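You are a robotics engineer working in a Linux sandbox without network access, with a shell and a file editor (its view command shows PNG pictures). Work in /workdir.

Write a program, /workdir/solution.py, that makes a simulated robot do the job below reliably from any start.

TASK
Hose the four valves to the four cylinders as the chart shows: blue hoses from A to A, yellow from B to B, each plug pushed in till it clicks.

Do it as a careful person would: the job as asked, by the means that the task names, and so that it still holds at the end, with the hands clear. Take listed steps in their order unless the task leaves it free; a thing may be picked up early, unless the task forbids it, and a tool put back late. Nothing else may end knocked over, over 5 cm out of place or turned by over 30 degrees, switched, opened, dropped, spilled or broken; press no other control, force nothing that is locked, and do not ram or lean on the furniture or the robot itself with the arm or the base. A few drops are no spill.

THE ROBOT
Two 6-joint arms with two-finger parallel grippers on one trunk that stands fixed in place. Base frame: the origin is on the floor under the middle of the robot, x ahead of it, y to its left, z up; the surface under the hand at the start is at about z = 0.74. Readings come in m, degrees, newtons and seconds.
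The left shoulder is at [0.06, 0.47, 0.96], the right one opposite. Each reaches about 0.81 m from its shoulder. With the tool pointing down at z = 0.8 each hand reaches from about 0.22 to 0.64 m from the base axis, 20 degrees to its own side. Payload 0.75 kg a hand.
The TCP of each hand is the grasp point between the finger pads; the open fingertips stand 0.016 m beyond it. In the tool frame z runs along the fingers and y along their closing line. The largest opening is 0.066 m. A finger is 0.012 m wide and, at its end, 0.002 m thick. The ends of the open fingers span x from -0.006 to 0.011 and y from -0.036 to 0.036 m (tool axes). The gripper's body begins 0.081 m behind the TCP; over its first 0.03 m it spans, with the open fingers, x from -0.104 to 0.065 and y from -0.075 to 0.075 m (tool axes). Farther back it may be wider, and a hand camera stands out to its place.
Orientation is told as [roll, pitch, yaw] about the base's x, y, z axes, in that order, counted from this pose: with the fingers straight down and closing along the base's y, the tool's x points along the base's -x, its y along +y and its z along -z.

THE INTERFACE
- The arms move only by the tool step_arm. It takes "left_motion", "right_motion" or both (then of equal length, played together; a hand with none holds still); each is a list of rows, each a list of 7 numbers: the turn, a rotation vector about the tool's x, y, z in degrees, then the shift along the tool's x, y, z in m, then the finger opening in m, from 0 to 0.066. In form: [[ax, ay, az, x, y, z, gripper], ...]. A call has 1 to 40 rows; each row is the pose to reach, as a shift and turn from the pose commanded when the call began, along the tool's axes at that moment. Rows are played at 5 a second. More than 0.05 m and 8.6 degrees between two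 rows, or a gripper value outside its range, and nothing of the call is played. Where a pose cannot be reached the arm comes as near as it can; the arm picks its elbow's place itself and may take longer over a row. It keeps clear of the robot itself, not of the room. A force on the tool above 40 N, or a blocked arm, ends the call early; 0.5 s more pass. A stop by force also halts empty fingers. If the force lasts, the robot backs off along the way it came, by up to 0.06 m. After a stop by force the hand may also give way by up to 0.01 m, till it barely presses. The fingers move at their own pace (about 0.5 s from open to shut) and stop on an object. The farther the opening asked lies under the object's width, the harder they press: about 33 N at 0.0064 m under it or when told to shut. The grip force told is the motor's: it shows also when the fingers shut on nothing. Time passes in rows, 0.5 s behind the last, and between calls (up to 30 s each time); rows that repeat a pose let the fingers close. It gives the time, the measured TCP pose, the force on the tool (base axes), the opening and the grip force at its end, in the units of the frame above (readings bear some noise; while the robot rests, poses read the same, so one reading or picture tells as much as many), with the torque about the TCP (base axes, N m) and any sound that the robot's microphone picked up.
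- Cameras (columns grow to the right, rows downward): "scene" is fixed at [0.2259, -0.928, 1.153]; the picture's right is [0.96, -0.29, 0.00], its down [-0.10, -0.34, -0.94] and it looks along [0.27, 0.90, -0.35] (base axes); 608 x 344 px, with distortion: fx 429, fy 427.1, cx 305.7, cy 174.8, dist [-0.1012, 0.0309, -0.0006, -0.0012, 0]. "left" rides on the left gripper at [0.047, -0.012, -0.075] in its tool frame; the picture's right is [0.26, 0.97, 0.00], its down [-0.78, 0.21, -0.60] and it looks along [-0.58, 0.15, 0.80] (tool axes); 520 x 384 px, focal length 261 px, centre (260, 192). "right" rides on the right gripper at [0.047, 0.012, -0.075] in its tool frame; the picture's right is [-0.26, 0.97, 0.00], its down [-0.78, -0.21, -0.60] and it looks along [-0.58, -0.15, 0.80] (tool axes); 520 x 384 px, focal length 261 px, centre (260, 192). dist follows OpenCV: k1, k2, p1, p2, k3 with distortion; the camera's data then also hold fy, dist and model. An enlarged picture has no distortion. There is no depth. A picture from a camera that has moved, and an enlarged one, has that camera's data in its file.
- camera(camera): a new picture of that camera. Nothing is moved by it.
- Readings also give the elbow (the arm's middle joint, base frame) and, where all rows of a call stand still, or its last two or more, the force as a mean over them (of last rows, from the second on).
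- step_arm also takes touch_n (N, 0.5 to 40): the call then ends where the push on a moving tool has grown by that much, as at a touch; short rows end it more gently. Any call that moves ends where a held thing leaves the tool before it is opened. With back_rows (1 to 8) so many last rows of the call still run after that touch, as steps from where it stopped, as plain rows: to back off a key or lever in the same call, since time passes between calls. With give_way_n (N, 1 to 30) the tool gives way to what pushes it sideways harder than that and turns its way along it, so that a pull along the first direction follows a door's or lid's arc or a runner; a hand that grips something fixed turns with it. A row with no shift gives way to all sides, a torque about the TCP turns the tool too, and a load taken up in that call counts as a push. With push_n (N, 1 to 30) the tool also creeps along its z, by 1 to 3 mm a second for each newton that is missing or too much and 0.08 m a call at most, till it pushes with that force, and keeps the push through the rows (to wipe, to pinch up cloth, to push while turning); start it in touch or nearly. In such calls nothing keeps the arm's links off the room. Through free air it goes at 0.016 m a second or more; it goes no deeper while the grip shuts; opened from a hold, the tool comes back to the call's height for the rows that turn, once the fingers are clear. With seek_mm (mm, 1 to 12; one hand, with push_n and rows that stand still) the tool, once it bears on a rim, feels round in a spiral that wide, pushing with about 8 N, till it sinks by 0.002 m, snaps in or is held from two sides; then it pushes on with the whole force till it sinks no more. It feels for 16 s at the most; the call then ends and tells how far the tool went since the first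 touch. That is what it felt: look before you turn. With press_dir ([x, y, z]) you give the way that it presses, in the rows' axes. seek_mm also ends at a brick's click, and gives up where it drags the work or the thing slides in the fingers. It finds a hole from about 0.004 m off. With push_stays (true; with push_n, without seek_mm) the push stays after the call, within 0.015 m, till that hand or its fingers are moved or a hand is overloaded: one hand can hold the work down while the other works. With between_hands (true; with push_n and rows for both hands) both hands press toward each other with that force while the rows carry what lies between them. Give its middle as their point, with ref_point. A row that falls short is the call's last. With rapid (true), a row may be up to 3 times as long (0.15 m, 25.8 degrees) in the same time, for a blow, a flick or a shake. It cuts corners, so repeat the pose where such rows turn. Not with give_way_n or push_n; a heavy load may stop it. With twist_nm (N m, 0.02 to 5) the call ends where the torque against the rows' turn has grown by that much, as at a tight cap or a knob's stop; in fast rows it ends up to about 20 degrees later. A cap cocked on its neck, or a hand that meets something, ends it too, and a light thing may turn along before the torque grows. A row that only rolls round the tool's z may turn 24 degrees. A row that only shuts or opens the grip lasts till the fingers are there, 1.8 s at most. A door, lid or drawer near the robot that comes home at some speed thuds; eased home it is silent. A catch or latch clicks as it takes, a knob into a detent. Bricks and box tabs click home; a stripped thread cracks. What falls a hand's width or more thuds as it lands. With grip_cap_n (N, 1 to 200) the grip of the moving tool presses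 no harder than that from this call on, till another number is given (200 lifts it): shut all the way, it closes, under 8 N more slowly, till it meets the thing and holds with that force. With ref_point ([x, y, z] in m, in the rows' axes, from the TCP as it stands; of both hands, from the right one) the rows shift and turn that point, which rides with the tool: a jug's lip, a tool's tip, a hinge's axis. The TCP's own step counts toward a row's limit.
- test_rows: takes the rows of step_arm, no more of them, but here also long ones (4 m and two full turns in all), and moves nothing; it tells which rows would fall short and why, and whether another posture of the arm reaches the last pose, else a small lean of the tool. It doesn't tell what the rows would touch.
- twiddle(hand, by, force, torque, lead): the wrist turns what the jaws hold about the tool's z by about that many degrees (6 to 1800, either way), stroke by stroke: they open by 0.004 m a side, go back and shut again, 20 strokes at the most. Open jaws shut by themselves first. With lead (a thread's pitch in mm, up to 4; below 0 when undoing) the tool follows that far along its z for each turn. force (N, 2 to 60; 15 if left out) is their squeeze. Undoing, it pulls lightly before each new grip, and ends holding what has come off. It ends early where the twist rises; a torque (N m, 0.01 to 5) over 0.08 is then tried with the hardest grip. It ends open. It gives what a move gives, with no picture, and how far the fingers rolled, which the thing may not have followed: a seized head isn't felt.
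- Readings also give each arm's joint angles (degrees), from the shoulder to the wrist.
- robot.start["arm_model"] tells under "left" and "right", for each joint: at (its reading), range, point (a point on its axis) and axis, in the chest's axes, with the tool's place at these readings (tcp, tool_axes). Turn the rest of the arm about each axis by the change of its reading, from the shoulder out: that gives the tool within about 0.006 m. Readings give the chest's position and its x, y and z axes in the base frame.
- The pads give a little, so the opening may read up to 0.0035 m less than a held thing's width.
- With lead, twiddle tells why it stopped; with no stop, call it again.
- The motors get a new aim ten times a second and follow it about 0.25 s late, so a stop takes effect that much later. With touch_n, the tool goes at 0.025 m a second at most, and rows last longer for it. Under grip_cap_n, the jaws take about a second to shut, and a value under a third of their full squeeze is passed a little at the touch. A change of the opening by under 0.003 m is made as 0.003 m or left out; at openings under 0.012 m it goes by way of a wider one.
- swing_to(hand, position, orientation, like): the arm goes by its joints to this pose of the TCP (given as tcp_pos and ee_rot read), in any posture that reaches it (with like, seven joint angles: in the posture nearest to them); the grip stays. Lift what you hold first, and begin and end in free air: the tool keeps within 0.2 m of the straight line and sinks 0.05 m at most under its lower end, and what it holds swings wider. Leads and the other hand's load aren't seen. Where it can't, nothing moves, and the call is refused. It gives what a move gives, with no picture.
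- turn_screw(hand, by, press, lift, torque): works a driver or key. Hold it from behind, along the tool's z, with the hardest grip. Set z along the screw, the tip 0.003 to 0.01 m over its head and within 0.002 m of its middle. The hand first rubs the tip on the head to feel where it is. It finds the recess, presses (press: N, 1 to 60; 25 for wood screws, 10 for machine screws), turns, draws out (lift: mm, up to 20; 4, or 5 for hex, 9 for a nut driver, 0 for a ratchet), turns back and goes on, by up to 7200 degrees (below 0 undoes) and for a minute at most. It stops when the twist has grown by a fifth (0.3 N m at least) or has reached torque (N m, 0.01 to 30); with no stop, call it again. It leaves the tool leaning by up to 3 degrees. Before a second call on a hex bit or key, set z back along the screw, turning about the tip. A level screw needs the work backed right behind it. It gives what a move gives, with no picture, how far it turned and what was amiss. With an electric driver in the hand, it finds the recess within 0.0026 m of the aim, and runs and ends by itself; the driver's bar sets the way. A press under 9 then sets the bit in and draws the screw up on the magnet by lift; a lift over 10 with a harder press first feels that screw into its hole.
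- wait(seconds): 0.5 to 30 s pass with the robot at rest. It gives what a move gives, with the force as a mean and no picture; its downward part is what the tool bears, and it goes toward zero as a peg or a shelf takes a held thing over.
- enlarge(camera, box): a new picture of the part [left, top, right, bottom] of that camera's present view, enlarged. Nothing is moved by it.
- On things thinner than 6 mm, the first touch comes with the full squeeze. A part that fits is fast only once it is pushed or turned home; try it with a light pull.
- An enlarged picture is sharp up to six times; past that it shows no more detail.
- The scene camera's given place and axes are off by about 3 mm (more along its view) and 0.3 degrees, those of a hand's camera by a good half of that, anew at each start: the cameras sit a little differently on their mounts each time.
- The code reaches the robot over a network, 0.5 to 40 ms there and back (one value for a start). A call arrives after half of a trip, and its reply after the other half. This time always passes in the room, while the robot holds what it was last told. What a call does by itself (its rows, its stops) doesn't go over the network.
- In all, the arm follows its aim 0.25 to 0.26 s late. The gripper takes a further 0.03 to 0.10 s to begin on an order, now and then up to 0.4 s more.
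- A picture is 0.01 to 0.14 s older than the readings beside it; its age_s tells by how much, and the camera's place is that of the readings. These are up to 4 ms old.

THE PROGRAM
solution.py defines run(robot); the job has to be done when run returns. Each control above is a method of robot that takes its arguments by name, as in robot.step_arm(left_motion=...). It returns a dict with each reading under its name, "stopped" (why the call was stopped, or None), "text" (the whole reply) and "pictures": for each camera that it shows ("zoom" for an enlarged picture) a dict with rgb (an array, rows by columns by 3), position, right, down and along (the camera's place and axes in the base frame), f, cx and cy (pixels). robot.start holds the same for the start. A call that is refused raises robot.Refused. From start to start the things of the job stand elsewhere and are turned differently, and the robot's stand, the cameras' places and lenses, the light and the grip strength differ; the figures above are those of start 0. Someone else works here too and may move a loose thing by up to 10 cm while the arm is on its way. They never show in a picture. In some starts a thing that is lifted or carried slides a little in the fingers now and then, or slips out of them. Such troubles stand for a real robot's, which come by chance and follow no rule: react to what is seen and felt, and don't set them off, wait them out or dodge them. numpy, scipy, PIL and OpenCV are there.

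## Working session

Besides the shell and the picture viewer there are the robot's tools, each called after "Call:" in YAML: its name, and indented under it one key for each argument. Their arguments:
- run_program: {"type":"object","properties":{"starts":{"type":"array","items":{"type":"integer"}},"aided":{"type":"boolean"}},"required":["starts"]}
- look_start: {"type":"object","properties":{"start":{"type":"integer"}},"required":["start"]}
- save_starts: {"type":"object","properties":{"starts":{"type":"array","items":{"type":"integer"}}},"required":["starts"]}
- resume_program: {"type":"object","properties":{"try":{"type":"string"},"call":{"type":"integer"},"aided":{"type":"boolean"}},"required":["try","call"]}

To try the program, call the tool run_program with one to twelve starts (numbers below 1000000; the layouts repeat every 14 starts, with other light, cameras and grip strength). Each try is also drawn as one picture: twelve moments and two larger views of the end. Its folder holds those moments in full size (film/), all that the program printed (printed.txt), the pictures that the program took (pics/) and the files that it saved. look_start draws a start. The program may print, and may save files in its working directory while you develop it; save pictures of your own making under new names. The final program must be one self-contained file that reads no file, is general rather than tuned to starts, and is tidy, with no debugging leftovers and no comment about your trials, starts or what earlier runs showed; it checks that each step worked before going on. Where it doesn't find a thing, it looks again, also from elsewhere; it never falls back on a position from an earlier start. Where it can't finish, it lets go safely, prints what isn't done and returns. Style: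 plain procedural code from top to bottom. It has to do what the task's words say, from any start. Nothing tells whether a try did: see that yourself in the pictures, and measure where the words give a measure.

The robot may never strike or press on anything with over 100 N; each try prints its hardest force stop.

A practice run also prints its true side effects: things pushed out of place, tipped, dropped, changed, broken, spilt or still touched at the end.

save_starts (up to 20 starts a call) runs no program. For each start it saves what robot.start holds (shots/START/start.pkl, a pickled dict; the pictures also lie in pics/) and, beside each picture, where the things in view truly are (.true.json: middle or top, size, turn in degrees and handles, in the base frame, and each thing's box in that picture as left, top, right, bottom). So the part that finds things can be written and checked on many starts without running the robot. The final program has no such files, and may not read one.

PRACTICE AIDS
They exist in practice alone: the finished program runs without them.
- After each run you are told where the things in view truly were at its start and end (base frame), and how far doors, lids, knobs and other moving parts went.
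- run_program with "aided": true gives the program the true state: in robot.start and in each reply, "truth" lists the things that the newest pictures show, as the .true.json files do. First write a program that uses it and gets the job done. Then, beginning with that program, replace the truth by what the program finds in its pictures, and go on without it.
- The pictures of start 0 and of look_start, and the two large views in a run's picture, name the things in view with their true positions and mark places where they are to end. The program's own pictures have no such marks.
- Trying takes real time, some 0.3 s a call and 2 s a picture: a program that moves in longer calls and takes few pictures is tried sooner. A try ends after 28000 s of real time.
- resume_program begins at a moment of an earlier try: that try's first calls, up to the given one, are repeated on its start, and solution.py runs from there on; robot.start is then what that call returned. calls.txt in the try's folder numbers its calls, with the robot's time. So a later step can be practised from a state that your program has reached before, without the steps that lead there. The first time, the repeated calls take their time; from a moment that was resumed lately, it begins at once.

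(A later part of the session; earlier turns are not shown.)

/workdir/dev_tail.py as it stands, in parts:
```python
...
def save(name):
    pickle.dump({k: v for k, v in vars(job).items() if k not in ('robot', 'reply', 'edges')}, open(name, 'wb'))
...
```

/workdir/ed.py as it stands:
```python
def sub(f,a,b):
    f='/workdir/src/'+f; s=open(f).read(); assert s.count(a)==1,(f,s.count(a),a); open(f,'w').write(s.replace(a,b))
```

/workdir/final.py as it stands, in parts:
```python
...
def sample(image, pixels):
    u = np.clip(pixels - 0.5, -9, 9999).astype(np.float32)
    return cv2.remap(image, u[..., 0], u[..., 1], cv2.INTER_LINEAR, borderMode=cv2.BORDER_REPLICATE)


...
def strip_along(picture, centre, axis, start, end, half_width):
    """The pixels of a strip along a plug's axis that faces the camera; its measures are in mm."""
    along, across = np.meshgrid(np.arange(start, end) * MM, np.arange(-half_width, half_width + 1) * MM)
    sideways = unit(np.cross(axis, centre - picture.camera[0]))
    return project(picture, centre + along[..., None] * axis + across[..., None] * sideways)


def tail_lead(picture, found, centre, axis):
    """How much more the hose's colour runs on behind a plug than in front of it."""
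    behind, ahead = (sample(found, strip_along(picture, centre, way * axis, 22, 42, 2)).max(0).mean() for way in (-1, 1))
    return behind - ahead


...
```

```bash
cd /workdir && python3 - <<'EOT'
from ed import sub
sub('c_plug.py','''    behind, ahead = (sample(found, strip_along(picture, centre, way * axis, 22, 42, 2)).max(0).mean() for way in (-1, 1))
    return behind - ahead
''','''    behind, ahead = (sample(found, strip_along(picture, centre, way * axis, 22, 42, 2)) for way in (-1, 1))
    return behind.max(0).mean() - ahead.max(0).mean()
''')
EOT
./mkfinal.sh && cp final.py solution.py && grep -n "dbg\|DEV\|pickle\|open(\|peek\|truth\|log(" solution.py; grep -n "#" solution.py | grep -v "# -----" | cut -c1-150; python3 -c "import solution; print(solution.run)"; md5sum solution.py; rm -rf src_048; cp -r src src_048
```

```text
undefined []
unused ['run', '__init__']
1857 lines
535:        contrast = contrast + side * np.log(PLATE.shades[part] * np.where(top, 1, 0.65)[:, None] + 15)
546:    change = np.log(strip[:, 4:] + 15) - np.log(strip[:, :-4] + 15)
592:    flat = sample(smooth(np.log(picture.rgb + 15.0), 0.8), pixels)
785:    image = np.log(smooth(picture.rgb, 1).mean(2) + 15)
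1827:def still_open(links):
1833:        for ends in plan(still_open(links)):
1838:        if not still_open(links):
1855:                   for (_, valve, letter), (_, cylinder, _) in still_open(links)]
96:JOINT_SAG = np.array([0, 2.4, 1.4, 3.8, 2.1, 0])  # degrees for a metre of lever
97:JOINT_STIFFNESS = np.array([43, 220, 227, 62, 56, 10.4])  # N m for a radian
445:# The plate's frame starts on the table under the middle of its near edge. Its parts are in mm.
663:# A plug is given by the middle of its coloured sleeve and its axis, which points to the steel stem.
666:PLUG_HEIGHT = 30 * MM  # over its port
668:# Flanks as (from, to, radius there, radius there, points, kind); in mm along the axis.
757:        girth = 0.12 * MM * x[5]  # the sleeve has facets, so its width changes as it rolls
902:# Outer points of the gripper in the tool frame: fingertips, bar, camera and the bracket opposite it.
969:SLANTS = (48, 56)  # between the fingers and a plug that is to be pushed in
971:STEEP = 90  # takes a plug out of a crowd
1068:LEAST_GRIP, GREATEST_GRIP = 0.009, 0.0127  # the fingers' opening on a sleeve
1069:ABOVE_LOOPS = 0.19  # a laid hose may stand this high over its ports
1166:# Ways out of a hose's loop: how far ahead and aside the hand rises, and at which slant.
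1229:            # Steep fingers wedge a neighbour aside, slanted ones land on it.
1249:        grip(hand, 2 * AJAR)  # drags aside what the fingers have landed on
1268:                # A plug keeps its new direction best if its hose trails behind it.
1315:# Azimuths of the holding and the catching hand. A hanging hose bows to one side, and where it bows
1316:# toward the catching hand, that hand's bracket pushes it away; each pair turns the bow another way.
1317:# Under 65 the holder's wrist would roll right round and wind the hose on the fingers.
1440:HOSE_SPAN = 0.25  # two upright plugs of one hose can be held this far apart
1524:    return proud < (1.7 if force <= 25 else 1) * MM  # under a hard push it may click with a hose pinched
1647:        set_down(ends)  # a hose that has curled up or wound round the hand straightens as it is taken anew
1672:# Places on the chart are in hundredths of a line's length, from the left end of the top line.
1675:# The name labels on the plate, in mm: x and y of their middles, and half the height and width of their print.
<function run at 0x7fb97895de40>
3e81615df6298b1ef7f576c96bc53036  solution.py
```

Call:
run_program:
  starts: [150,151,152,153,154,155,156,157,158,159,160,161]

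```text
start 150: the program ran to its end; ended at 796 s after 479 calls; force stops 0; side effects: none; picture: runs/048_start150/film.png
truly, at the start (base frame, m): blue hose plug middle [0.291, 0.288, 0.746], turned 59.0 degrees; blue air hose middle [0.366, 0.418, 0.743]; blue hose plug middle [0.34, 0.313, 0.746], turned 172.0 degrees; blue hose plug middle [0.381, 0.324, 0.746], turned -5.0 degrees; blue air hose middle [0.446, 0.379, 0.743]; blue hose plug middle [0.433, 0.278, 0.746], turned 9.0 degrees; blue hose plug middle [0.477, 0.282, 0.746], turned 6.0 degrees; blue air hose middle [0.57, 0.383, 0.743]; blue hose plug middle [0.534, 0.288, 0.746], turned -2.0 degrees; blue hose plug middle [0.577, 0.282, 0.746], turned 6.0 degrees; yellow air hose middle [0.297, -0.303, 0.744]; yellow hose plug middle [0.24, -0.22, 0.746], turned 22.0 degrees; yellow hose plug middle [0.273, -0.203, 0.746], turned 21.0 degrees; yellow air hose middle [0.335, -0.311, 0.744]; yellow hose plug middle [0.344, -0.212, 0.746], turned 159.0 degrees; yellow hose plug middle [0.397, -0.223, 0.747], turned 151.0 degrees
truly, at the end (base frame, m): blue air hose middle [0.389, 0.149, 0.849]; blue hose plug middle [0.422, 0.09, 0.806], turned 98.0 degrees; blue hose plug middle [0.348, 0.122, 0.805], turned 102.0 degrees; blue air hose middle [0.413, 0.113, 0.864]; blue hose plug middle [0.422, 0.17, 0.806], turned 163.0 degrees; blue hose plug middle [0.348, 0.074, 0.805], turned 97.0 degrees; blue air hose middle [0.386, 0.036, 0.822]; blue hose plug middle [0.348, -0.022, 0.805], turned 124.0 degrees; blue hose plug middle [0.422, 0.01, 0.806], turned 50.0 degrees; blue air hose middle [0.415, 0.005, 0.88]; blue hose plug middle [0.421, -0.07, 0.807], turned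 51.0 degrees; blue hose plug middle [0.348, 0.026, 0.805], turned 149.0 degrees; yellow air hose middle [0.394, 0.079, 0.84]; yellow hose plug middle [0.5, 0.09, 0.806], turned -92.0 degrees; yellow hose plug middle [0.302, 0.122, 0.805], turned -115.0 degrees; yellow air hose middle [0.407, -0.036, 0.829]
Setback: stopped in row 5 (right hand): the held thing left the tool.
Done: all eight hoses are plugged in as the chart shows.

start 151: the program ran to its end; ended at 790 s after 509 calls; force stops 0; side effects: none; picture: runs/048_start151/film.png
truly, at the start (base frame, m): blue air hose middle [0.248, 0.381, 0.743]; blue hose plug middle [0.242, 0.279, 0.746], turned 16.0 degrees; blue hose plug middle [0.286, 0.286, 0.746], turned 24.0 degrees; blue air hose middle [0.384, 0.374, 0.744]; blue hose plug middle [0.352, 0.268, 0.746], turned 169.0 degrees; blue hose plug middle [0.396, 0.283, 0.746], turned 171.0 degrees; blue air hose middle [0.45, 0.364, 0.743]; blue hose plug middle [0.428, 0.264, 0.746], turned 177.0 degrees; blue hose plug middle [0.472, 0.264, 0.746], turned 13.0 degrees; blue air hose middle [0.573, 0.351, 0.743]; blue hose plug middle [0.585, 0.25, 0.746], turned 26.0 degrees; blue hose plug middle [0.627, 0.265, 0.746], turned 33.0 degrees; yellow air hose middle [0.262, -0.247, 0.743]; yellow hose plug middle [0.243, -0.147, 0.746], turned 2.0 degrees; yellow hose plug middle [0.287, -0.148, 0.746], turned 176.0 degrees; yellow air hose middle [0.36, -0.286, 0.744]
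truly, at the end (base frame, m): blue air hose middle [0.397, 0.107, 0.821]; blue hose plug middle [0.422, 0.17, 0.806], turned 97.0 degrees; blue hose plug middle [0.348, 0.074, 0.805], turned 111.0 degrees; blue air hose middle [0.411, 0.124, 0.814]; blue hose plug middle [0.348, 0.122, 0.805], turned 101.0 degrees; blue hose plug middle [0.422, 0.09, 0.806], turned 58.0 degrees; blue air hose middle [0.388, 0.026, 0.81]; blue hose plug middle [0.348, -0.022, 0.805], turned 146.0 degrees; blue hose plug middle [0.422, 0.01, 0.806], turned 94.0 degrees; blue air hose middle [0.413, 0.003, 0.828]; blue hose plug middle [0.348, 0.026, 0.805], turned 137.0 degrees; blue hose plug middle [0.422, -0.07, 0.806], turned 94.0 degrees; yellow air hose middle [0.404, 0.016, 0.885]; yellow hose plug middle [0.5, 0.01, 0.806], turned 72.0 degrees; yellow hose plug middle [0.302, -0.022, 0.805], turned 106.0 degrees; yellow air hose middle [0.399, 0.083, 0.827]
Done: all eight hoses are plugged in as the chart shows.

start 152: the program ran to its end; ended at 865 s after 541 calls; force stops 0; side effects: none; picture: runs/048_start152/film.png
truly, at the start (base frame, m): blue air hose middle [0.305, 0.241, 0.74]; blue hose plug middle [0.336, 0.143, 0.746], turned -148.0 degrees; blue hose plug middle [0.374, 0.166, 0.746], turned -149.0 degrees; blue air hose middle [0.421, 0.237, 0.743]; blue hose plug middle [0.419, 0.135, 0.746], turned 18.0 degrees; blue hose plug middle [0.462, 0.144, 0.746], turned 26.0 degrees; blue air hose middle [0.523, 0.257, 0.743]; blue hose plug middle [0.53, 0.155, 0.746], turned 23.0 degrees; blue hose plug middle [0.572, 0.168, 0.746], turned 30.0 degrees; blue air hose middle [0.653, 0.206, 0.743]; blue hose plug middle [0.645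, 0.104, 0.746], turned 14.0 degrees; blue hose plug middle [0.688, 0.11, 0.746], turned 22.0 degrees; yellow air hose middle [0.367, -0.401, 0.743]; yellow hose plug middle [0.338, -0.302, 0.746], turned 7.0 degrees; yellow hose plug middle [0.382, -0.3, 0.746], turned -179.0 degrees; yellow air hose middle [0.496, -0.414, 0.744]
truly, at the end (base frame, m): blue air hose middle [0.5, -0.105, 0.822]; blue hose plug middle [0.448, -0.172, 0.805], turned 109.0 degrees; blue hose plug middle [0.522, -0.14, 0.806], turned 33.0 degrees; blue air hose middle [0.515, -0.146, 0.829]; blue hose plug middle [0.448, -0.124, 0.805], turned 138.0 degrees; blue hose plug middle [0.522, -0.22, 0.807], turned 73.0 degrees; blue air hose middle [0.502, -0.017, 0.829]; blue hose plug middle [0.448, -0.076, 0.805], turned 152.0 degrees; blue hose plug middle [0.521, 0.02, 0.806], turned 37.0 degrees; blue air hose middle [0.509, 0.007, 0.836]; blue hose plug middle [0.522, -0.06, 0.806], turned 173.0 degrees; blue hose plug middle [0.448, -0.028, 0.805], turned -2.0 degrees; yellow air hose middle [0.518, -0.06, 0.829]; yellow hose plug middle [0.6, -0.06, 0.806], turned 20.0 degrees; yellow hose plug middle [0.402, -0.029, 0.805], turned 75.0 degrees; yellow air hose middle [0.519, -0.166, 0.841]
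Setback: the plug doesn't go home; a hose may lie under it.
Done: all eight hoses are plugged in as the chart shows.

start 153: the program ran to its end; ended at 834 s after 532 calls; force stops 0; side effects: none; picture: runs/048_start153/film.png
truly, at the start (base frame, m): blue air hose middle [0.292, 0.245, 0.743]; blue hose plug middle [0.282, 0.143, 0.746], turned 11.0 degrees; blue hose plug middle [0.326, 0.148, 0.746], turned 45.0 degrees; blue air hose middle [0.36, 0.281, 0.743]; blue hose plug middle [0.387, 0.183, 0.746], turned 35.0 degrees; blue hose plug middle [0.426, 0.203, 0.746], turned 75.0 degrees; blue air hose middle [0.472, 0.277, 0.743]; blue hose plug middle [0.469, 0.175, 0.746], turned 17.0 degrees; blue hose plug middle [0.512, 0.183, 0.746], turned 25.0 degrees; blue air hose middle [0.614, 0.277, 0.743]; blue hose plug middle [0.567, 0.188, 0.746], turned -9.0 degrees; blue hose plug middle [0.609, 0.176, 0.746], turned -1.0 degrees; yellow air hose middle [0.315, -0.348, 0.743]; yellow hose plug middle [0.297, -0.247, 0.746], turned 2.0 degrees; yellow hose plug middle [0.341, -0.249, 0.746], turned 175.0 degrees; yellow air hose middle [0.402, -0.362, 0.743]
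truly, at the end (base frame, m): blue air hose middle [0.45, -0.106, 0.805]; blue hose plug middle [0.472, -0.09, 0.806], turned 127.0 degrees; blue hose plug middle [0.398, -0.122, 0.805], turned 88.0 degrees; blue air hose middle [0.466, -0.11, 0.822]; blue hose plug middle [0.398, -0.074, 0.805], turned 102.0 degrees; blue hose plug middle [0.472, -0.17, 0.806], turned 81.0 degrees; blue air hose middle [0.436, -0.015, 0.809]; blue hose plug middle [0.472, -0.01, 0.806], turned 112.0 degrees; blue hose plug middle [0.398, 0.022, 0.805], turned 97.0 degrees; blue air hose middle [0.459, -0.003, 0.829]; blue hose plug middle [0.472, 0.07, 0.806], turned 141.0 degrees; blue hose plug middle [0.398, -0.026, 0.805], turned 93.0 degrees; yellow air hose middle [0.447, -0.033, 0.852]; yellow hose plug middle [0.352, 0.022, 0.805], turned 22.0 degrees; yellow hose plug middle [0.55, -0.01, 0.806], turned 147.0 degrees; yellow air hose middle [0.468, -0.116, 0.838]
Done: all eight hoses are plugged in as the chart shows.

start 154: the program ran to its end; ended at 769 s after 476 calls; force stops 0; side effects: none; picture: runs/048_start154/film.png
truly, at the start (base frame, m): blue air hose middle [0.386, 0.311, 0.743]; blue hose plug middle [0.362, 0.211, 0.746], turned 5.0 degrees; blue hose plug middle [0.406, 0.211, 0.746], turned 13.0 degrees; blue air hose middle [0.473, 0.282, 0.743]; blue hose plug middle [0.441, 0.186, 0.746], turned 0.0 degrees; blue hose plug middle [0.484, 0.181, 0.746], turned 8.0 degrees; blue air hose middle [0.578, 0.277, 0.744]; blue hose plug middle [0.536, 0.183, 0.746], turned 169.0 degrees; blue hose plug middle [0.577, 0.176, 0.746], turned 167.0 degrees; blue air hose middle [0.631, 0.24, 0.744]; blue hose plug middle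 [0.62, 0.135, 0.746], turned 4.0 degrees; blue hose plug middle [0.66, 0.147, 0.746], turned 0.0 degrees; yellow air hose middle [0.381, -0.386, 0.743]; yellow hose plug middle [0.357, -0.287, 0.746], turned 5.0 degrees; yellow hose plug middle [0.401, -0.286, 0.746], turned 178.0 degrees; yellow air hose middle [0.477, -0.366, 0.743]
truly, at the end (base frame, m): blue air hose middle [0.486, 0.048, 0.843]; blue hose plug middle [0.448, 0.022, 0.805], turned 46.0 degrees; blue hose plug middle [0.522, -0.01, 0.806], turned 118.0 degrees; blue air hose middle [0.504, -0.098, 0.814]; blue hose plug middle [0.448, -0.122, 0.805], turned 134.0 degrees; blue hose plug middle [0.522, -0.09, 0.806], turned 80.0 degrees; blue air hose middle [0.514, -0.097, 0.825]; blue hose plug middle [0.448, -0.074, 0.805], turned 138.0 degrees; blue hose plug middle [0.522, -0.17, 0.806], turned 81.0 degrees; blue air hose middle [0.515, 0.001, 0.817]; blue hose plug middle [0.522, 0.07, 0.806], turned 115.0 degrees; blue hose plug middle [0.449, -0.026, 0.805], turned 39.0 degrees; yellow air hose middle [0.525, 0.01, 0.842]; yellow hose plug middle [0.402, 0.022, 0.805], turned 79.0 degrees; yellow hose plug middle [0.6, -0.01, 0.806], turned 27.0 degrees; yellow air hose middle [0.519, -0.115, 0.839]
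Done: all eight hoses are plugged in as the chart shows.

start 155: the program ran to its end; ended at 784 s after 499 calls; force stops 0; side effects: none; picture: runs/048_start155/film.png
truly, at the start (base frame, m): blue air hose middle [0.262, 0.3, 0.743]; blue hose plug middle [0.236, 0.202, 0.746], turned 4.0 degrees; blue hose plug middle [0.28, 0.199, 0.746], turned 11.0 degrees; blue air hose middle [0.372, 0.301, 0.745]; blue hose plug middle [0.346, 0.204, 0.746], turned 174.0 degrees; blue hose plug middle [0.382, 0.2, 0.746], turned 177.0 degrees; blue air hose middle [0.43, 0.268, 0.744]; blue hose plug middle [0.432, 0.171, 0.746], turned 16.0 degrees; blue hose plug middle [0.468, 0.172, 0.746], turned 13.0 degrees; blue air hose middle [0.525, 0.277, 0.743]; blue hose plug middle [0.545, 0.176, 0.746], turned 24.0 degrees; blue hose plug middle [0.584, 0.196, 0.746], turned 25.0 degrees; yellow air hose middle [0.269, -0.368, 0.743]; yellow hose plug middle [0.26, -0.267, 0.746], turned -3.0 degrees; yellow hose plug middle [0.304, -0.272, 0.746], turned 170.0 degrees; yellow air hose middle [0.348, -0.391, 0.743]
truly, at the end (base frame, m): blue air hose middle [0.404, -0.135, 0.826]; blue hose plug middle [0.422, -0.09, 0.806], turned 124.0 degrees; blue hose plug middle [0.348, -0.122, 0.805], turned 98.0 degrees; blue air hose middle [0.415, -0.093, 0.815]; blue hose plug middle [0.347, -0.074, 0.805], turned 127.0 degrees; blue hose plug middle [0.422, -0.17, 0.806], turned 37.0 degrees; blue air hose middle [0.358, 0.057, 0.843]; blue hose plug middle [0.348, -0.026, 0.805], turned 123.0 degrees; blue hose plug middle [0.422, 0.07, 0.806], turned 57.0 degrees; blue air hose middle [0.411, 0.05, 0.844]; blue hose plug middle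 [0.348, 0.022, 0.805], turned 168.0 degrees; blue hose plug middle [0.422, -0.01, 0.806], turned 63.0 degrees; yellow air hose middle [0.419, -0.086, 0.851]; yellow hose plug middle [0.302, -0.074, 0.805], turned 136.0 degrees; yellow hose plug middle [0.5, -0.17, 0.806], turned 72.0 degrees; yellow air hose middle [0.426, 0.002, 0.838]
Done: all eight hoses are plugged in as the chart shows.

start 156: the program ran to its end; ended at 756 s after 479 calls; force stops 0; side effects: none; picture: runs/048_start156/film.png
truly, at the start (base frame, m): blue air hose middle [0.359, 0.317, 0.743]; blue hose plug middle [0.315, 0.225, 0.746], turned -6.0 degrees; blue hose plug middle [0.358, 0.215, 0.746], turned 1.0 degrees; blue air hose middle [0.433, 0.326, 0.743]; blue hose plug middle [0.401, 0.229, 0.746], turned 1.0 degrees; blue hose plug middle [0.445, 0.225, 0.746], turned 8.0 degrees; blue air hose middle [0.518, 0.315, 0.743]; blue hose plug middle [0.48, 0.221, 0.746], turned -3.0 degrees; blue hose plug middle [0.524, 0.214, 0.746], turned 5.0 degrees; blue air hose middle [0.621, 0.317, 0.743]; blue hose plug middle [0.583, 0.222, 0.746], turned -3.0 degrees; blue hose plug middle [0.626, 0.215, 0.746], turned 5.0 degrees; yellow air hose middle [0.346, -0.345, 0.743]; yellow hose plug middle [0.313, -0.249, 0.746], turned 10.0 degrees; yellow hose plug middle [0.357, -0.244, 0.746], turned -176.0 degrees; yellow air hose middle [0.425, -0.332, 0.743]
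truly, at the end (base frame, m): blue air hose middle [0.444, -0.085, 0.816]; blue hose plug middle [0.472, -0.04, 0.806], turned 110.0 degrees; blue hose plug middle [0.398, -0.072, 0.805], turned 94.0 degrees; blue air hose middle [0.451, 0.099, 0.832]; blue hose plug middle [0.472, 0.04, 0.806], turned 155.0 degrees; blue hose plug middle [0.398, 0.072, 0.805], turned 103.0 degrees; blue air hose middle [0.472, -0.043, 0.831]; blue hose plug middle [0.398, -0.024, 0.805], turned 142.0 degrees; blue hose plug middle [0.472, -0.12, 0.806], turned 38.0 degrees; blue air hose middle [0.462, 0.052, 0.819]; blue hose plug middle [0.472, 0.12, 0.806], turned 110.0 degrees; blue hose plug middle [0.398, 0.024, 0.805], turned 42.0 degrees; yellow air hose middle [0.475, 0.06, 0.841]; yellow hose plug middle [0.352, 0.071, 0.805], turned 85.0 degrees; yellow hose plug middle [0.55, 0.04, 0.806], turned 10.0 degrees; yellow air hose middle [0.468, -0.071, 0.845]
Done: all eight hoses are plugged in as the chart shows.

start 157: the program ran to its end; ended at 864 s after 525 calls; force stops 0; side effects: none; picture: runs/048_start157/film.png
truly, at the start (base frame, m): blue air hose middle [0.31, 0.26, 0.744]; blue hose plug middle [0.327, 0.159, 0.746], turned -159.0 degrees; blue hose plug middle [0.374, 0.179, 0.747], turned -77.0 degrees; blue air hose middle [0.376, 0.206, 0.744]; blue hose plug middle [0.349, 0.1, 0.746], turned 175.0 degrees; blue hose plug middle [0.393, 0.113, 0.746], turned -5.0 degrees; blue air hose middle [0.436, 0.227, 0.744]; blue hose plug middle [0.459, 0.137, 0.747], turned 4.0 degrees; blue hose plug middle [0.501, 0.139, 0.746], turned 28.0 degrees; blue air hose middle [0.594, 0.244, 0.743]; blue hose plug middle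 [0.584, 0.142, 0.746], turned 14.0 degrees; blue hose plug middle [0.628, 0.148, 0.746], turned 22.0 degrees; yellow air hose middle [0.268, -0.458, 0.743]; yellow hose plug middle [0.281, -0.353, 0.746], turned -18.0 degrees; yellow hose plug middle [0.321, -0.375, 0.747], turned -18.0 degrees; yellow air hose middle [0.348, -0.405, 0.744]
truly, at the end (base frame, m): blue air hose middle [0.476, -0.045, 0.826]; blue hose plug middle [0.472, 0.02, 0.806], turned 137.0 degrees; blue hose plug middle [0.398, -0.076, 0.805], turned 43.0 degrees; blue air hose middle [0.466, -0.145, 0.823]; blue hose plug middle [0.398, -0.172, 0.805], turned 111.0 degrees; blue hose plug middle [0.472, -0.14, 0.806], turned 79.0 degrees; blue air hose middle [0.471, -0.162, 0.821]; blue hose plug middle [0.398, -0.124, 0.805], turned 150.0 degrees; blue hose plug middle [0.472, -0.22, 0.806], turned -14.0 degrees; blue air hose middle [0.413, -0.009, 0.82]; blue hose plug middle [0.398, -0.028, 0.805], turned 77.0 degrees; blue hose plug middle [0.472, -0.06, 0.806], turned 171.0 degrees; yellow air hose middle [0.468, -0.133, 0.83]; yellow hose plug middle [0.55, -0.14, 0.806], turned -132.0 degrees; yellow hose plug middle [0.353, -0.172, 0.805], turned -66.0 degrees; yellow air hose middle [0.457, -0.065, 0.833]
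Setback: the fingers don't get down to the plug.
Setback: the fingers don't get down to the plug.
Setback: the plug doesn't go home; a hose may lie under it.
Done: all eight hoses are plugged in as the chart shows.

start 158: the program ran to its end; ended at 820 s after 515 calls; force stops 0; side effects: none; picture: runs/048_start158/film.png
truly, at the start (base frame, m): blue air hose middle [0.256, 0.253, 0.743]; blue hose plug middle [0.307, 0.165, 0.746], turned 31.0 degrees; blue air hose middle [0.358, 0.231, 0.743]; blue hose plug middle [0.342, 0.13, 0.746], turned 10.0 degrees; blue hose plug middle [0.386, 0.133, 0.746], turned 18.0 degrees; blue air hose middle [0.441, 0.239, 0.743]; blue hose plug middle [0.42, 0.139, 0.746], turned 7.0 degrees; blue hose plug middle [0.464, 0.14, 0.746], turned 15.0 degrees; blue air hose middle [0.619, 0.188, 0.743]; blue hose plug middle [0.578, 0.094, 0.746], turned -5.0 degrees; blue hose plug middle [0.621, 0.086, 0.746], turned 3.0 degrees; yellow air hose middle [0.319, -0.477, 0.743]; yellow hose plug middle [0.319, -0.375, 0.746], turned -10.0 degrees; yellow hose plug middle [0.365, -0.384, 0.746], turned 162.0 degrees; yellow air hose middle [0.376, -0.413, 0.744]; yellow hose plug middle [0.351, -0.316, 0.746], turned -180.0 degrees
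truly, at the end (base frame, m): blue air hose middle [0.36, -0.008, 0.822]; blue hose plug middle [0.348, -0.028, 0.805], turned 103.0 degrees; blue hose plug middle [0.422, -0.06, 0.806], turned 144.0 degrees; blue air hose middle [0.391, -0.104, 0.85]; blue hose plug middle [0.348, -0.172, 0.805], turned 126.0 degrees; blue hose plug middle [0.422, -0.14, 0.806], turned 39.0 degrees; blue air hose middle [0.42, -0.143, 0.836]; blue hose plug middle [0.348, -0.124, 0.805], turned 158.0 degrees; blue hose plug middle [0.422, -0.22, 0.806], turned 63.0 degrees; blue air hose middle [0.421, -0.049, 0.818]; blue hose plug middle [0.422, 0.02, 0.806], turned 172.0 degrees; blue hose plug middle [0.348, -0.076, 0.805], turned 1.0 degrees; yellow air hose middle [0.401, -0.078, 0.837]; yellow hose plug middle [0.5, -0.061, 0.806], turned 86.0 degrees; yellow hose plug middle [0.302, -0.028, 0.805], turned 78.0 degrees; yellow air hose middle [0.403, -0.115, 0.856]
Done: all eight hoses are plugged in as the chart shows.

start 159: the program ran to its end; ended at 902 s after 556 calls; force stops 1, the hardest at 40 N; side effects: none; picture: runs/048_start159/film.png
truly, at the start (base frame, m): blue air hose middle [0.41, 0.31, 0.743]; blue hose plug middle [0.343, 0.233, 0.746], turned -20.0 degrees; blue hose plug middle [0.382, 0.212, 0.746], turned -18.0 degrees; blue air hose middle [0.491, 0.363, 0.745]; blue hose plug middle [0.444, 0.262, 0.746], turned 164.0 degrees; blue hose plug middle [0.489, 0.274, 0.746], turned 159.0 degrees; blue air hose middle [0.555, 0.33, 0.744]; blue hose plug middle [0.536, 0.237, 0.746], turned 4.0 degrees; blue hose plug middle [0.58, 0.224, 0.746], turned 4.0 degrees; blue air hose middle [0.705, 0.319, 0.743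]; blue hose plug middle [0.658, 0.229, 0.746], turned -9.0 degrees; blue hose plug middle [0.7, 0.217, 0.746], turned -1.0 degrees; yellow air hose middle [0.401, -0.337, 0.744]; yellow hose plug middle [0.342, -0.249, 0.746], turned 23.0 degrees; yellow hose plug middle [0.384, -0.242, 0.746], turned 24.0 degrees; yellow air hose middle [0.458, -0.308, 0.745]
truly, at the end (base frame, m): blue air hose middle [0.505, 0.075, 0.814]; blue hose plug middle [0.522, 0.12, 0.806], turned 168.0 degrees; blue hose plug middle [0.448, 0.024, 0.805], turned 88.0 degrees; blue air hose middle [0.507, 0.077, 0.815]; blue hose plug middle [0.448, 0.072, 0.805], turned 100.0 degrees; blue hose plug middle [0.522, 0.04, 0.806], turned 85.0 degrees; blue air hose middle [0.512, -0.084, 0.819]; blue hose plug middle [0.448, -0.072, 0.805], turned 105.0 degrees; blue hose plug middle [0.522, -0.04, 0.806], turned 33.0 degrees; blue air hose middle [0.525, -0.043, 0.823]; blue hose plug middle [0.448, -0.024, 0.805], turned -178.0 degrees; blue hose plug middle [0.522, -0.12, 0.806], turned -10.0 degrees; yellow air hose middle [0.517, -0.041, 0.816]; yellow hose plug middle [0.402, -0.072, 0.805], turned 119.0 degrees; yellow hose plug middle [0.6, -0.04, 0.806], turned 36.0 degrees; yellow air hose middle [0.511, 0.056, 0.878]
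Setback: stopped in row 3 (left hand): the force on the tool passed its limit at 40 N (the readings are from after the stop).
Setback: stopped in row 4 (right hand): the held thing left the tool.
Setback: the plug isn't where it was.
Setback: the plug isn't where it was.
Setback: the plug isn't where it was.
Done: all eight hoses are plugged in as the chart shows.

start 160: the program ran to its end; ended at 817 s after 520 calls; force stops 0; side effects: none; picture: runs/048_start160/film.png
truly, at the start (base frame, m): blue air hose middle [0.288, 0.324, 0.743]; blue hose plug middle [0.284, 0.222, 0.746], turned 25.0 degrees; blue hose plug middle [0.327, 0.23, 0.746], turned 24.0 degrees; blue air hose middle [0.45, 0.349, 0.744]; blue hose plug middle [0.389, 0.286, 0.746], turned 162.0 degrees; blue hose plug middle [0.434, 0.231, 0.746], turned 166.0 degrees; blue air hose middle [0.474, 0.344, 0.744]; blue hose plug middle [0.485, 0.242, 0.747], turned -29.0 degrees; blue hose plug middle [0.526, 0.258, 0.746], turned 18.0 degrees; blue air hose middle [0.651, 0.317, 0.743]; blue hose plug middle [0.624, 0.219, 0.746], turned 3.0 degrees; blue hose plug middle [0.668, 0.216, 0.746], turned 11.0 degrees; yellow air hose middle [0.382, -0.393, 0.744]; yellow hose plug middle [0.36, -0.291, 0.746], turned -1.0 degrees; yellow hose plug middle [0.398, -0.297, 0.747], turned -59.0 degrees; yellow air hose middle [0.402, -0.313, 0.743]
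truly, at the end (base frame, m): blue air hose middle [0.413, -0.014, 0.836]; blue hose plug middle [0.398, -0.072, 0.805], turned 90.0 degrees; blue hose plug middle [0.472, -0.04, 0.806], turned 151.0 degrees; blue air hose middle [0.459, 0.09, 0.82]; blue hose plug middle [0.398, 0.072, 0.805], turned 146.0 degrees; blue hose plug middle [0.472, 0.04, 0.806], turned 92.0 degrees; blue air hose middle [0.465, -0.044, 0.828]; blue hose plug middle [0.398, -0.024, 0.805], turned 150.0 degrees; blue hose plug middle [0.472, -0.12, 0.806], turned 84.0 degrees; blue air hose middle [0.469, 0.076, 0.833]; blue hose plug middle [0.472, 0.12, 0.806], turned -177.0 degrees; blue hose plug middle [0.398, 0.024, 0.805], turned 17.0 degrees; yellow air hose middle [0.455, -0.085, 0.831]; yellow hose plug middle [0.352, -0.072, 0.805], turned 77.0 degrees; yellow hose plug middle [0.55, -0.04, 0.806], turned 129.0 degrees; yellow air hose middle [0.445, 0.017, 0.852]
Done: all eight hoses are plugged in as the chart shows.

start 161: the program ran to its end; ended at 778 s after 482 calls; force stops 0; side effects: none; picture: runs/048_start161/film.png
truly, at the start (base frame, m): blue air hose middle [0.239, 0.26, 0.743]; blue hose plug middle [0.235, 0.158, 0.746], turned 16.0 degrees; blue hose plug middle [0.278, 0.166, 0.746], turned 24.0 degrees; blue air hose middle [0.393, 0.31, 0.745]; blue hose plug middle [0.351, 0.214, 0.746], turned 169.0 degrees; blue hose plug middle [0.396, 0.212, 0.746], turned 165.0 degrees; blue air hose middle [0.457, 0.279, 0.744]; blue hose plug middle [0.439, 0.185, 0.746], turned 4.0 degrees; blue hose plug middle [0.482, 0.174, 0.746], turned 2.0 degrees; blue air hose middle [0.556, 0.262, 0.743]; blue hose plug middle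 [0.538, 0.162, 0.746], turned 9.0 degrees; blue hose plug middle [0.582, 0.164, 0.746], turned 17.0 degrees; yellow air hose middle [0.295, -0.376, 0.744]; yellow hose plug middle [0.266, -0.272, 0.746], turned 6.0 degrees; yellow hose plug middle [0.312, -0.281, 0.746], turned 5.0 degrees; yellow air hose middle [0.344, -0.363, 0.744]
truly, at the end (base frame, m): blue air hose middle [0.378, -0.064, 0.841]; blue hose plug middle [0.348, -0.122, 0.805], turned 47.0 degrees; blue hose plug middle [0.422, -0.09, 0.806], turned 144.0 degrees; blue air hose middle [0.361, -0.029, 0.84]; blue hose plug middle [0.422, -0.01, 0.806], turned 77.0 degrees; blue hose plug middle [0.348, 0.022, 0.805], turned 115.0 degrees; blue air hose middle [0.424, -0.096, 0.825]; blue hose plug middle [0.348, -0.074, 0.805], turned 144.0 degrees; blue hose plug middle [0.422, -0.17, 0.806], turned 36.0 degrees; blue air hose middle [0.416, 0.007, 0.824]; blue hose plug middle [0.422, 0.07, 0.806], turned 105.0 degrees; blue hose plug middle [0.348, -0.026, 0.805], turned 37.0 degrees; yellow air hose middle [0.405, -0.126, 0.837]; yellow hose plug middle [0.5, -0.17, 0.806], turned 70.0 degrees; yellow hose plug middle [0.302, -0.075, 0.805], turned 66.0 degrees; yellow air hose middle [0.416, 0.04, 0.837]
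Done: all eight hoses are plugged in as the chart shows.
```

```bash
cd /workdir; ls runs/048_start150 runs/048_start150/film; ls runs/048_start150/pics | tail -8; ls runs/048_start150/pics | wc -l; sed -n '1,3p;70,80p' runs/048_start150/calls.txt | cut -c1-220; cat runs/048_start150/printed.txt; cat ld.py
```

```text
runs/048_start150:
calls.txt
film
film.png
pics
printed.txt
solution.py

runs/048_start150/film:
00_0s.png
01_27s.png
02_69s.png
03_97s.png
04_145s.png
05_187s.png
06_261s.png
07_324s.png
08_454s.png
09_563s.png
10_738s.png
11_796s.png
522_zoom.json
522_zoom.png
524_zoom.json
524_zoom.png
525_zoom.json
525_zoom.png
527_zoom.json
527_zoom.png
270
1 1.2 s swing_to
2 3.2 s swing_to
3 5.3 s step_arm
70 113.6 s step_arm
71 113.6 s enlarge
72 115.2 s step_arm
73 115.3 s enlarge
74 116.7 s step_arm
75 116.7 s enlarge
76 123.5 s step_arm
77 126.1 s step_arm
78 127.2 s step_arm
79 129.0 s step_arm
80 129.0 s enlarge
Setback: stopped in row 5 (right hand): the held thing left the tool.
Done: all eight hoses are plugged in as the chart shows.
from sim import *
import json,glob,sys,os
def rundir(r): return r if os.path.isdir(r) else 'runs/'+r
def picfiles(run):
    d=rundir(run); calls=[int(l.split()[0]) for l in open(d+'/calls.txt') if l.split()[-1] in ('camera','enlarge')]
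    files=[f for f in sorted(glob.glob(d+'/pics/*.png'),key=lambda f:int(os.path.basename(f).split('_')[0])) if not os.path.basename(f).startswith('000')]
    return dict(zip(calls[::-1],files[::-1]))
def load(run):
    d=rundir(run); st=sorted(glob.glob(d+'/state_*.pkl'),key=lambda f:int(f.split('_')[-1][:-4]))
    if st: vars(job).update(pickle.load(open(st[0],'rb')))
    F=picfiles(run); L={}
    for e in pickle.load(open(d+'/log.pkl','rb')):
        e['file']=F[e['picture'].n]; L[e['picture'].n]=e
    return L
def pic(e):
    e['picture'].rgb=np.array(Image.open(e['file']).convert('RGB')); return e['picture']
def annotate(e):
    P=pic(e); im=np.uint8(255*(P.rgb/255.)**0.75).copy()
    if e.get('c') is not None:
        for u in project(P,outline(P.camera[0],e['c'],e['a'])[0]): cv2.circle(im,np.int32(u),1,(255,0,0),-1)
    if e.get('port') is not None:
        for a in range(0,360,30): cv2.circle(im,np.int32(project(P,e['port']+HOLE_RADIUS*level(a))),1,(0,255,0),-1)
    cv2.putText(im,f"{P.n} {e['kind']} {e['t']:.0f}",(4,16),0,0.55,(255,0,255),2)
    return im
if __name__=='__main__':
    # python3 ld.py cols scale run:n,n,n run:kind ...
    ims=[]
    for a in sys.argv[3:]:
        run,ns=a.split(':'); L=load(run)
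        for n in ns.split(','):
            for e in ([L[int(n)]] if n.isdigit() else [e for e in L.values() if e['kind']==n]):
                im=annotate(e); cv2.putText(im,run[-7:],(4,36),0,0.5,(255,0,255),1)
                ims.append(cv2.resize(im,None,fx=float(sys.argv[2]),fy=float(sys.argv[2]),interpolation=cv2.INTER_AREA))
    sheet(ims,int(sys.argv[1]))
```

View /workdir/runs/048_start150/film.png

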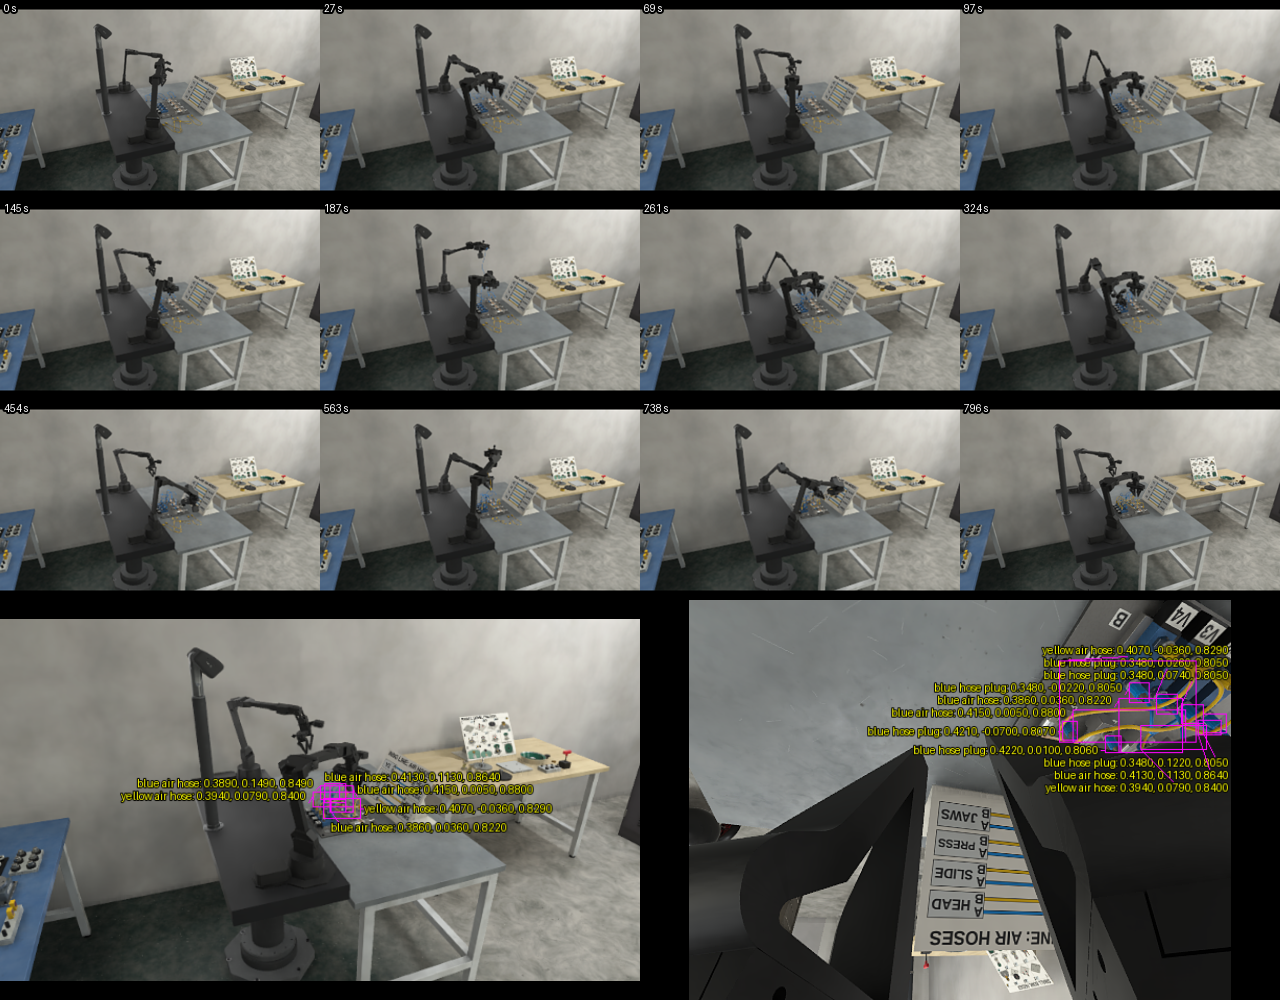

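```bash
cd /workdir && cat runs/048_start150/pics/522_zoom.json | tr -d ' \n' | cut -c1-600; echo; cat > seats.py <<'EOT'
import sys,glob,json,os,numpy as np,cv2
from PIL import Image
def seat_pics(d):
    calls=[l.split() for l in open(d+'/calls.txt')]
    idx=[i for i,c in enumerate(calls) if c[-1] in ('camera','enlarge')]
    files=[f for f in sorted(glob.glob(d+'/pics/*.png'),key=lambda f:int(os.path.basename(f).split('_')[0])) if not os.path.basename(f).startswith('000')]
    F=dict(zip(idx[::-1],files[::-1])); out=[]
    for i in idx:
        if i not in F or calls[i][-1]!='enlarge' or i<6: continue
        t=[float(calls[k][1]) for k in range(i-4,i+1)]
        if all(calls[k][-1]=='step_arm' for k in range(i-4,i)) and 1.0<t[3]-t[2]<1.7 and t[2]-t[1]<1.6:
            out.append((int(calls[i][0]),F[i]))
    return out
if __name__=='__main__':
    rows=[]
    for d in sorted(sum((glob.glob(f'runs/{a}*') for a in sys.argv[1:]),[])):
        S=seat_pics(d); print(d,len(S),[n for n,_ in S]); ims=[]
        for n,f in S:
            im=np.array(Image.open(f).convert('RGB'))[70:230,190:330]; im=cv2.resize(np.uint8(255*(im/255.)**0.75),(98,112),interpolation=cv2.INTER_AREA)
            cv2.putText(im,f'{d[-3:]}:{n}',(2,11),0,0.38,(255,0,255),1); ims.append(im)
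        rows.append(ims)
    w=max(map(len,rows)); Image.fromarray(np.vstack([np.hstack(r+[np.zeros_like(r[0])]*(w-len(r))) for r in rows])).save('m.png')
EOT
python3 seats.py 048
```

```text
{"position":[0.1706,0.2507,1.1463],"right":[0.6001,0.7951,-0.0874],"down":[0.5486,-0.3296,0.7683],"along":[0.5821,-0.5091,-0.6341],"f":1559.2,"cx":-280.9,"cy":419.1,"age_s":0.028}

runs/048_start150 20 [86, 100, 129, 139, 153, 181, 188, 202, 230, 236, 243, 249, 298, 312, 349, 363, 399, 412, 453, 466]
runs/048_start151 23 [90, 104, 136, 146, 153, 167, 197, 204, 211, 222, 265, 272, 278, 318, 331, 361, 372, 386, 429, 436, 447, 485, 499]
runs/048_start152 21 [86, 100, 135, 149, 179, 186, 193, 204, 248, 276, 287, 301, 344, 358, 414, 428, 464, 471, 477, 518, 531]
runs/048_start153 23 [86, 93, 100, 136, 150, 180, 187, 201, 270, 287, 297, 305, 345, 358, 395, 402, 408, 445, 452, 458, 495, 512, 519]
runs/048_start154 23 [86, 103, 133, 139, 153, 183, 190, 197, 204, 232, 242, 249, 256, 287, 293, 300, 308, 345, 363, 400, 414, 451, 466]
runs/048_start155 24 [79, 90, 97, 107, 145, 159, 197, 204, 211, 255, 262, 269, 302, 311, 325, 364, 371, 378, 415, 422, 429, 466, 483, 489]
runs/048_start156 21 [85, 99, 140, 154, 184, 190, 197, 204, 234, 244, 258, 291, 302, 309, 316, 354, 368, 406, 419, 458, 472]
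runs/048_start157 27 [84, 98, 139, 146, 153, 185, 191, 198, 208, 266, 273, 286, 326, 333, 340, 371, 378, 384, 404, 411, 418, 453, 460, 467, 504, 511, 518]
runs/048_start158 24 [91, 98, 107, 137, 144, 158, 196, 214, 255, 268, 300, 314, 331, 339, 372, 379, 393, 422, 429, 436, 447, 483, 490, 502]
runs/048_start159 20 [86, 99, 129, 135, 149, 190, 203, 233, 240, 253, 286, 293, 300, 358, 379, 420, 427, 434, 529, 546]
runs/048_start160 18 [109, 116, 122, 161, 175, 216, 233, 270, 283, 323, 337, 390, 430, 436, 449, 498, 505, 513]
runs/048_start161 20 [86, 100, 137, 144, 151, 191, 198, 206, 236, 243, 250, 257, 295, 309, 347, 391, 402, 416, 454, 469]
```

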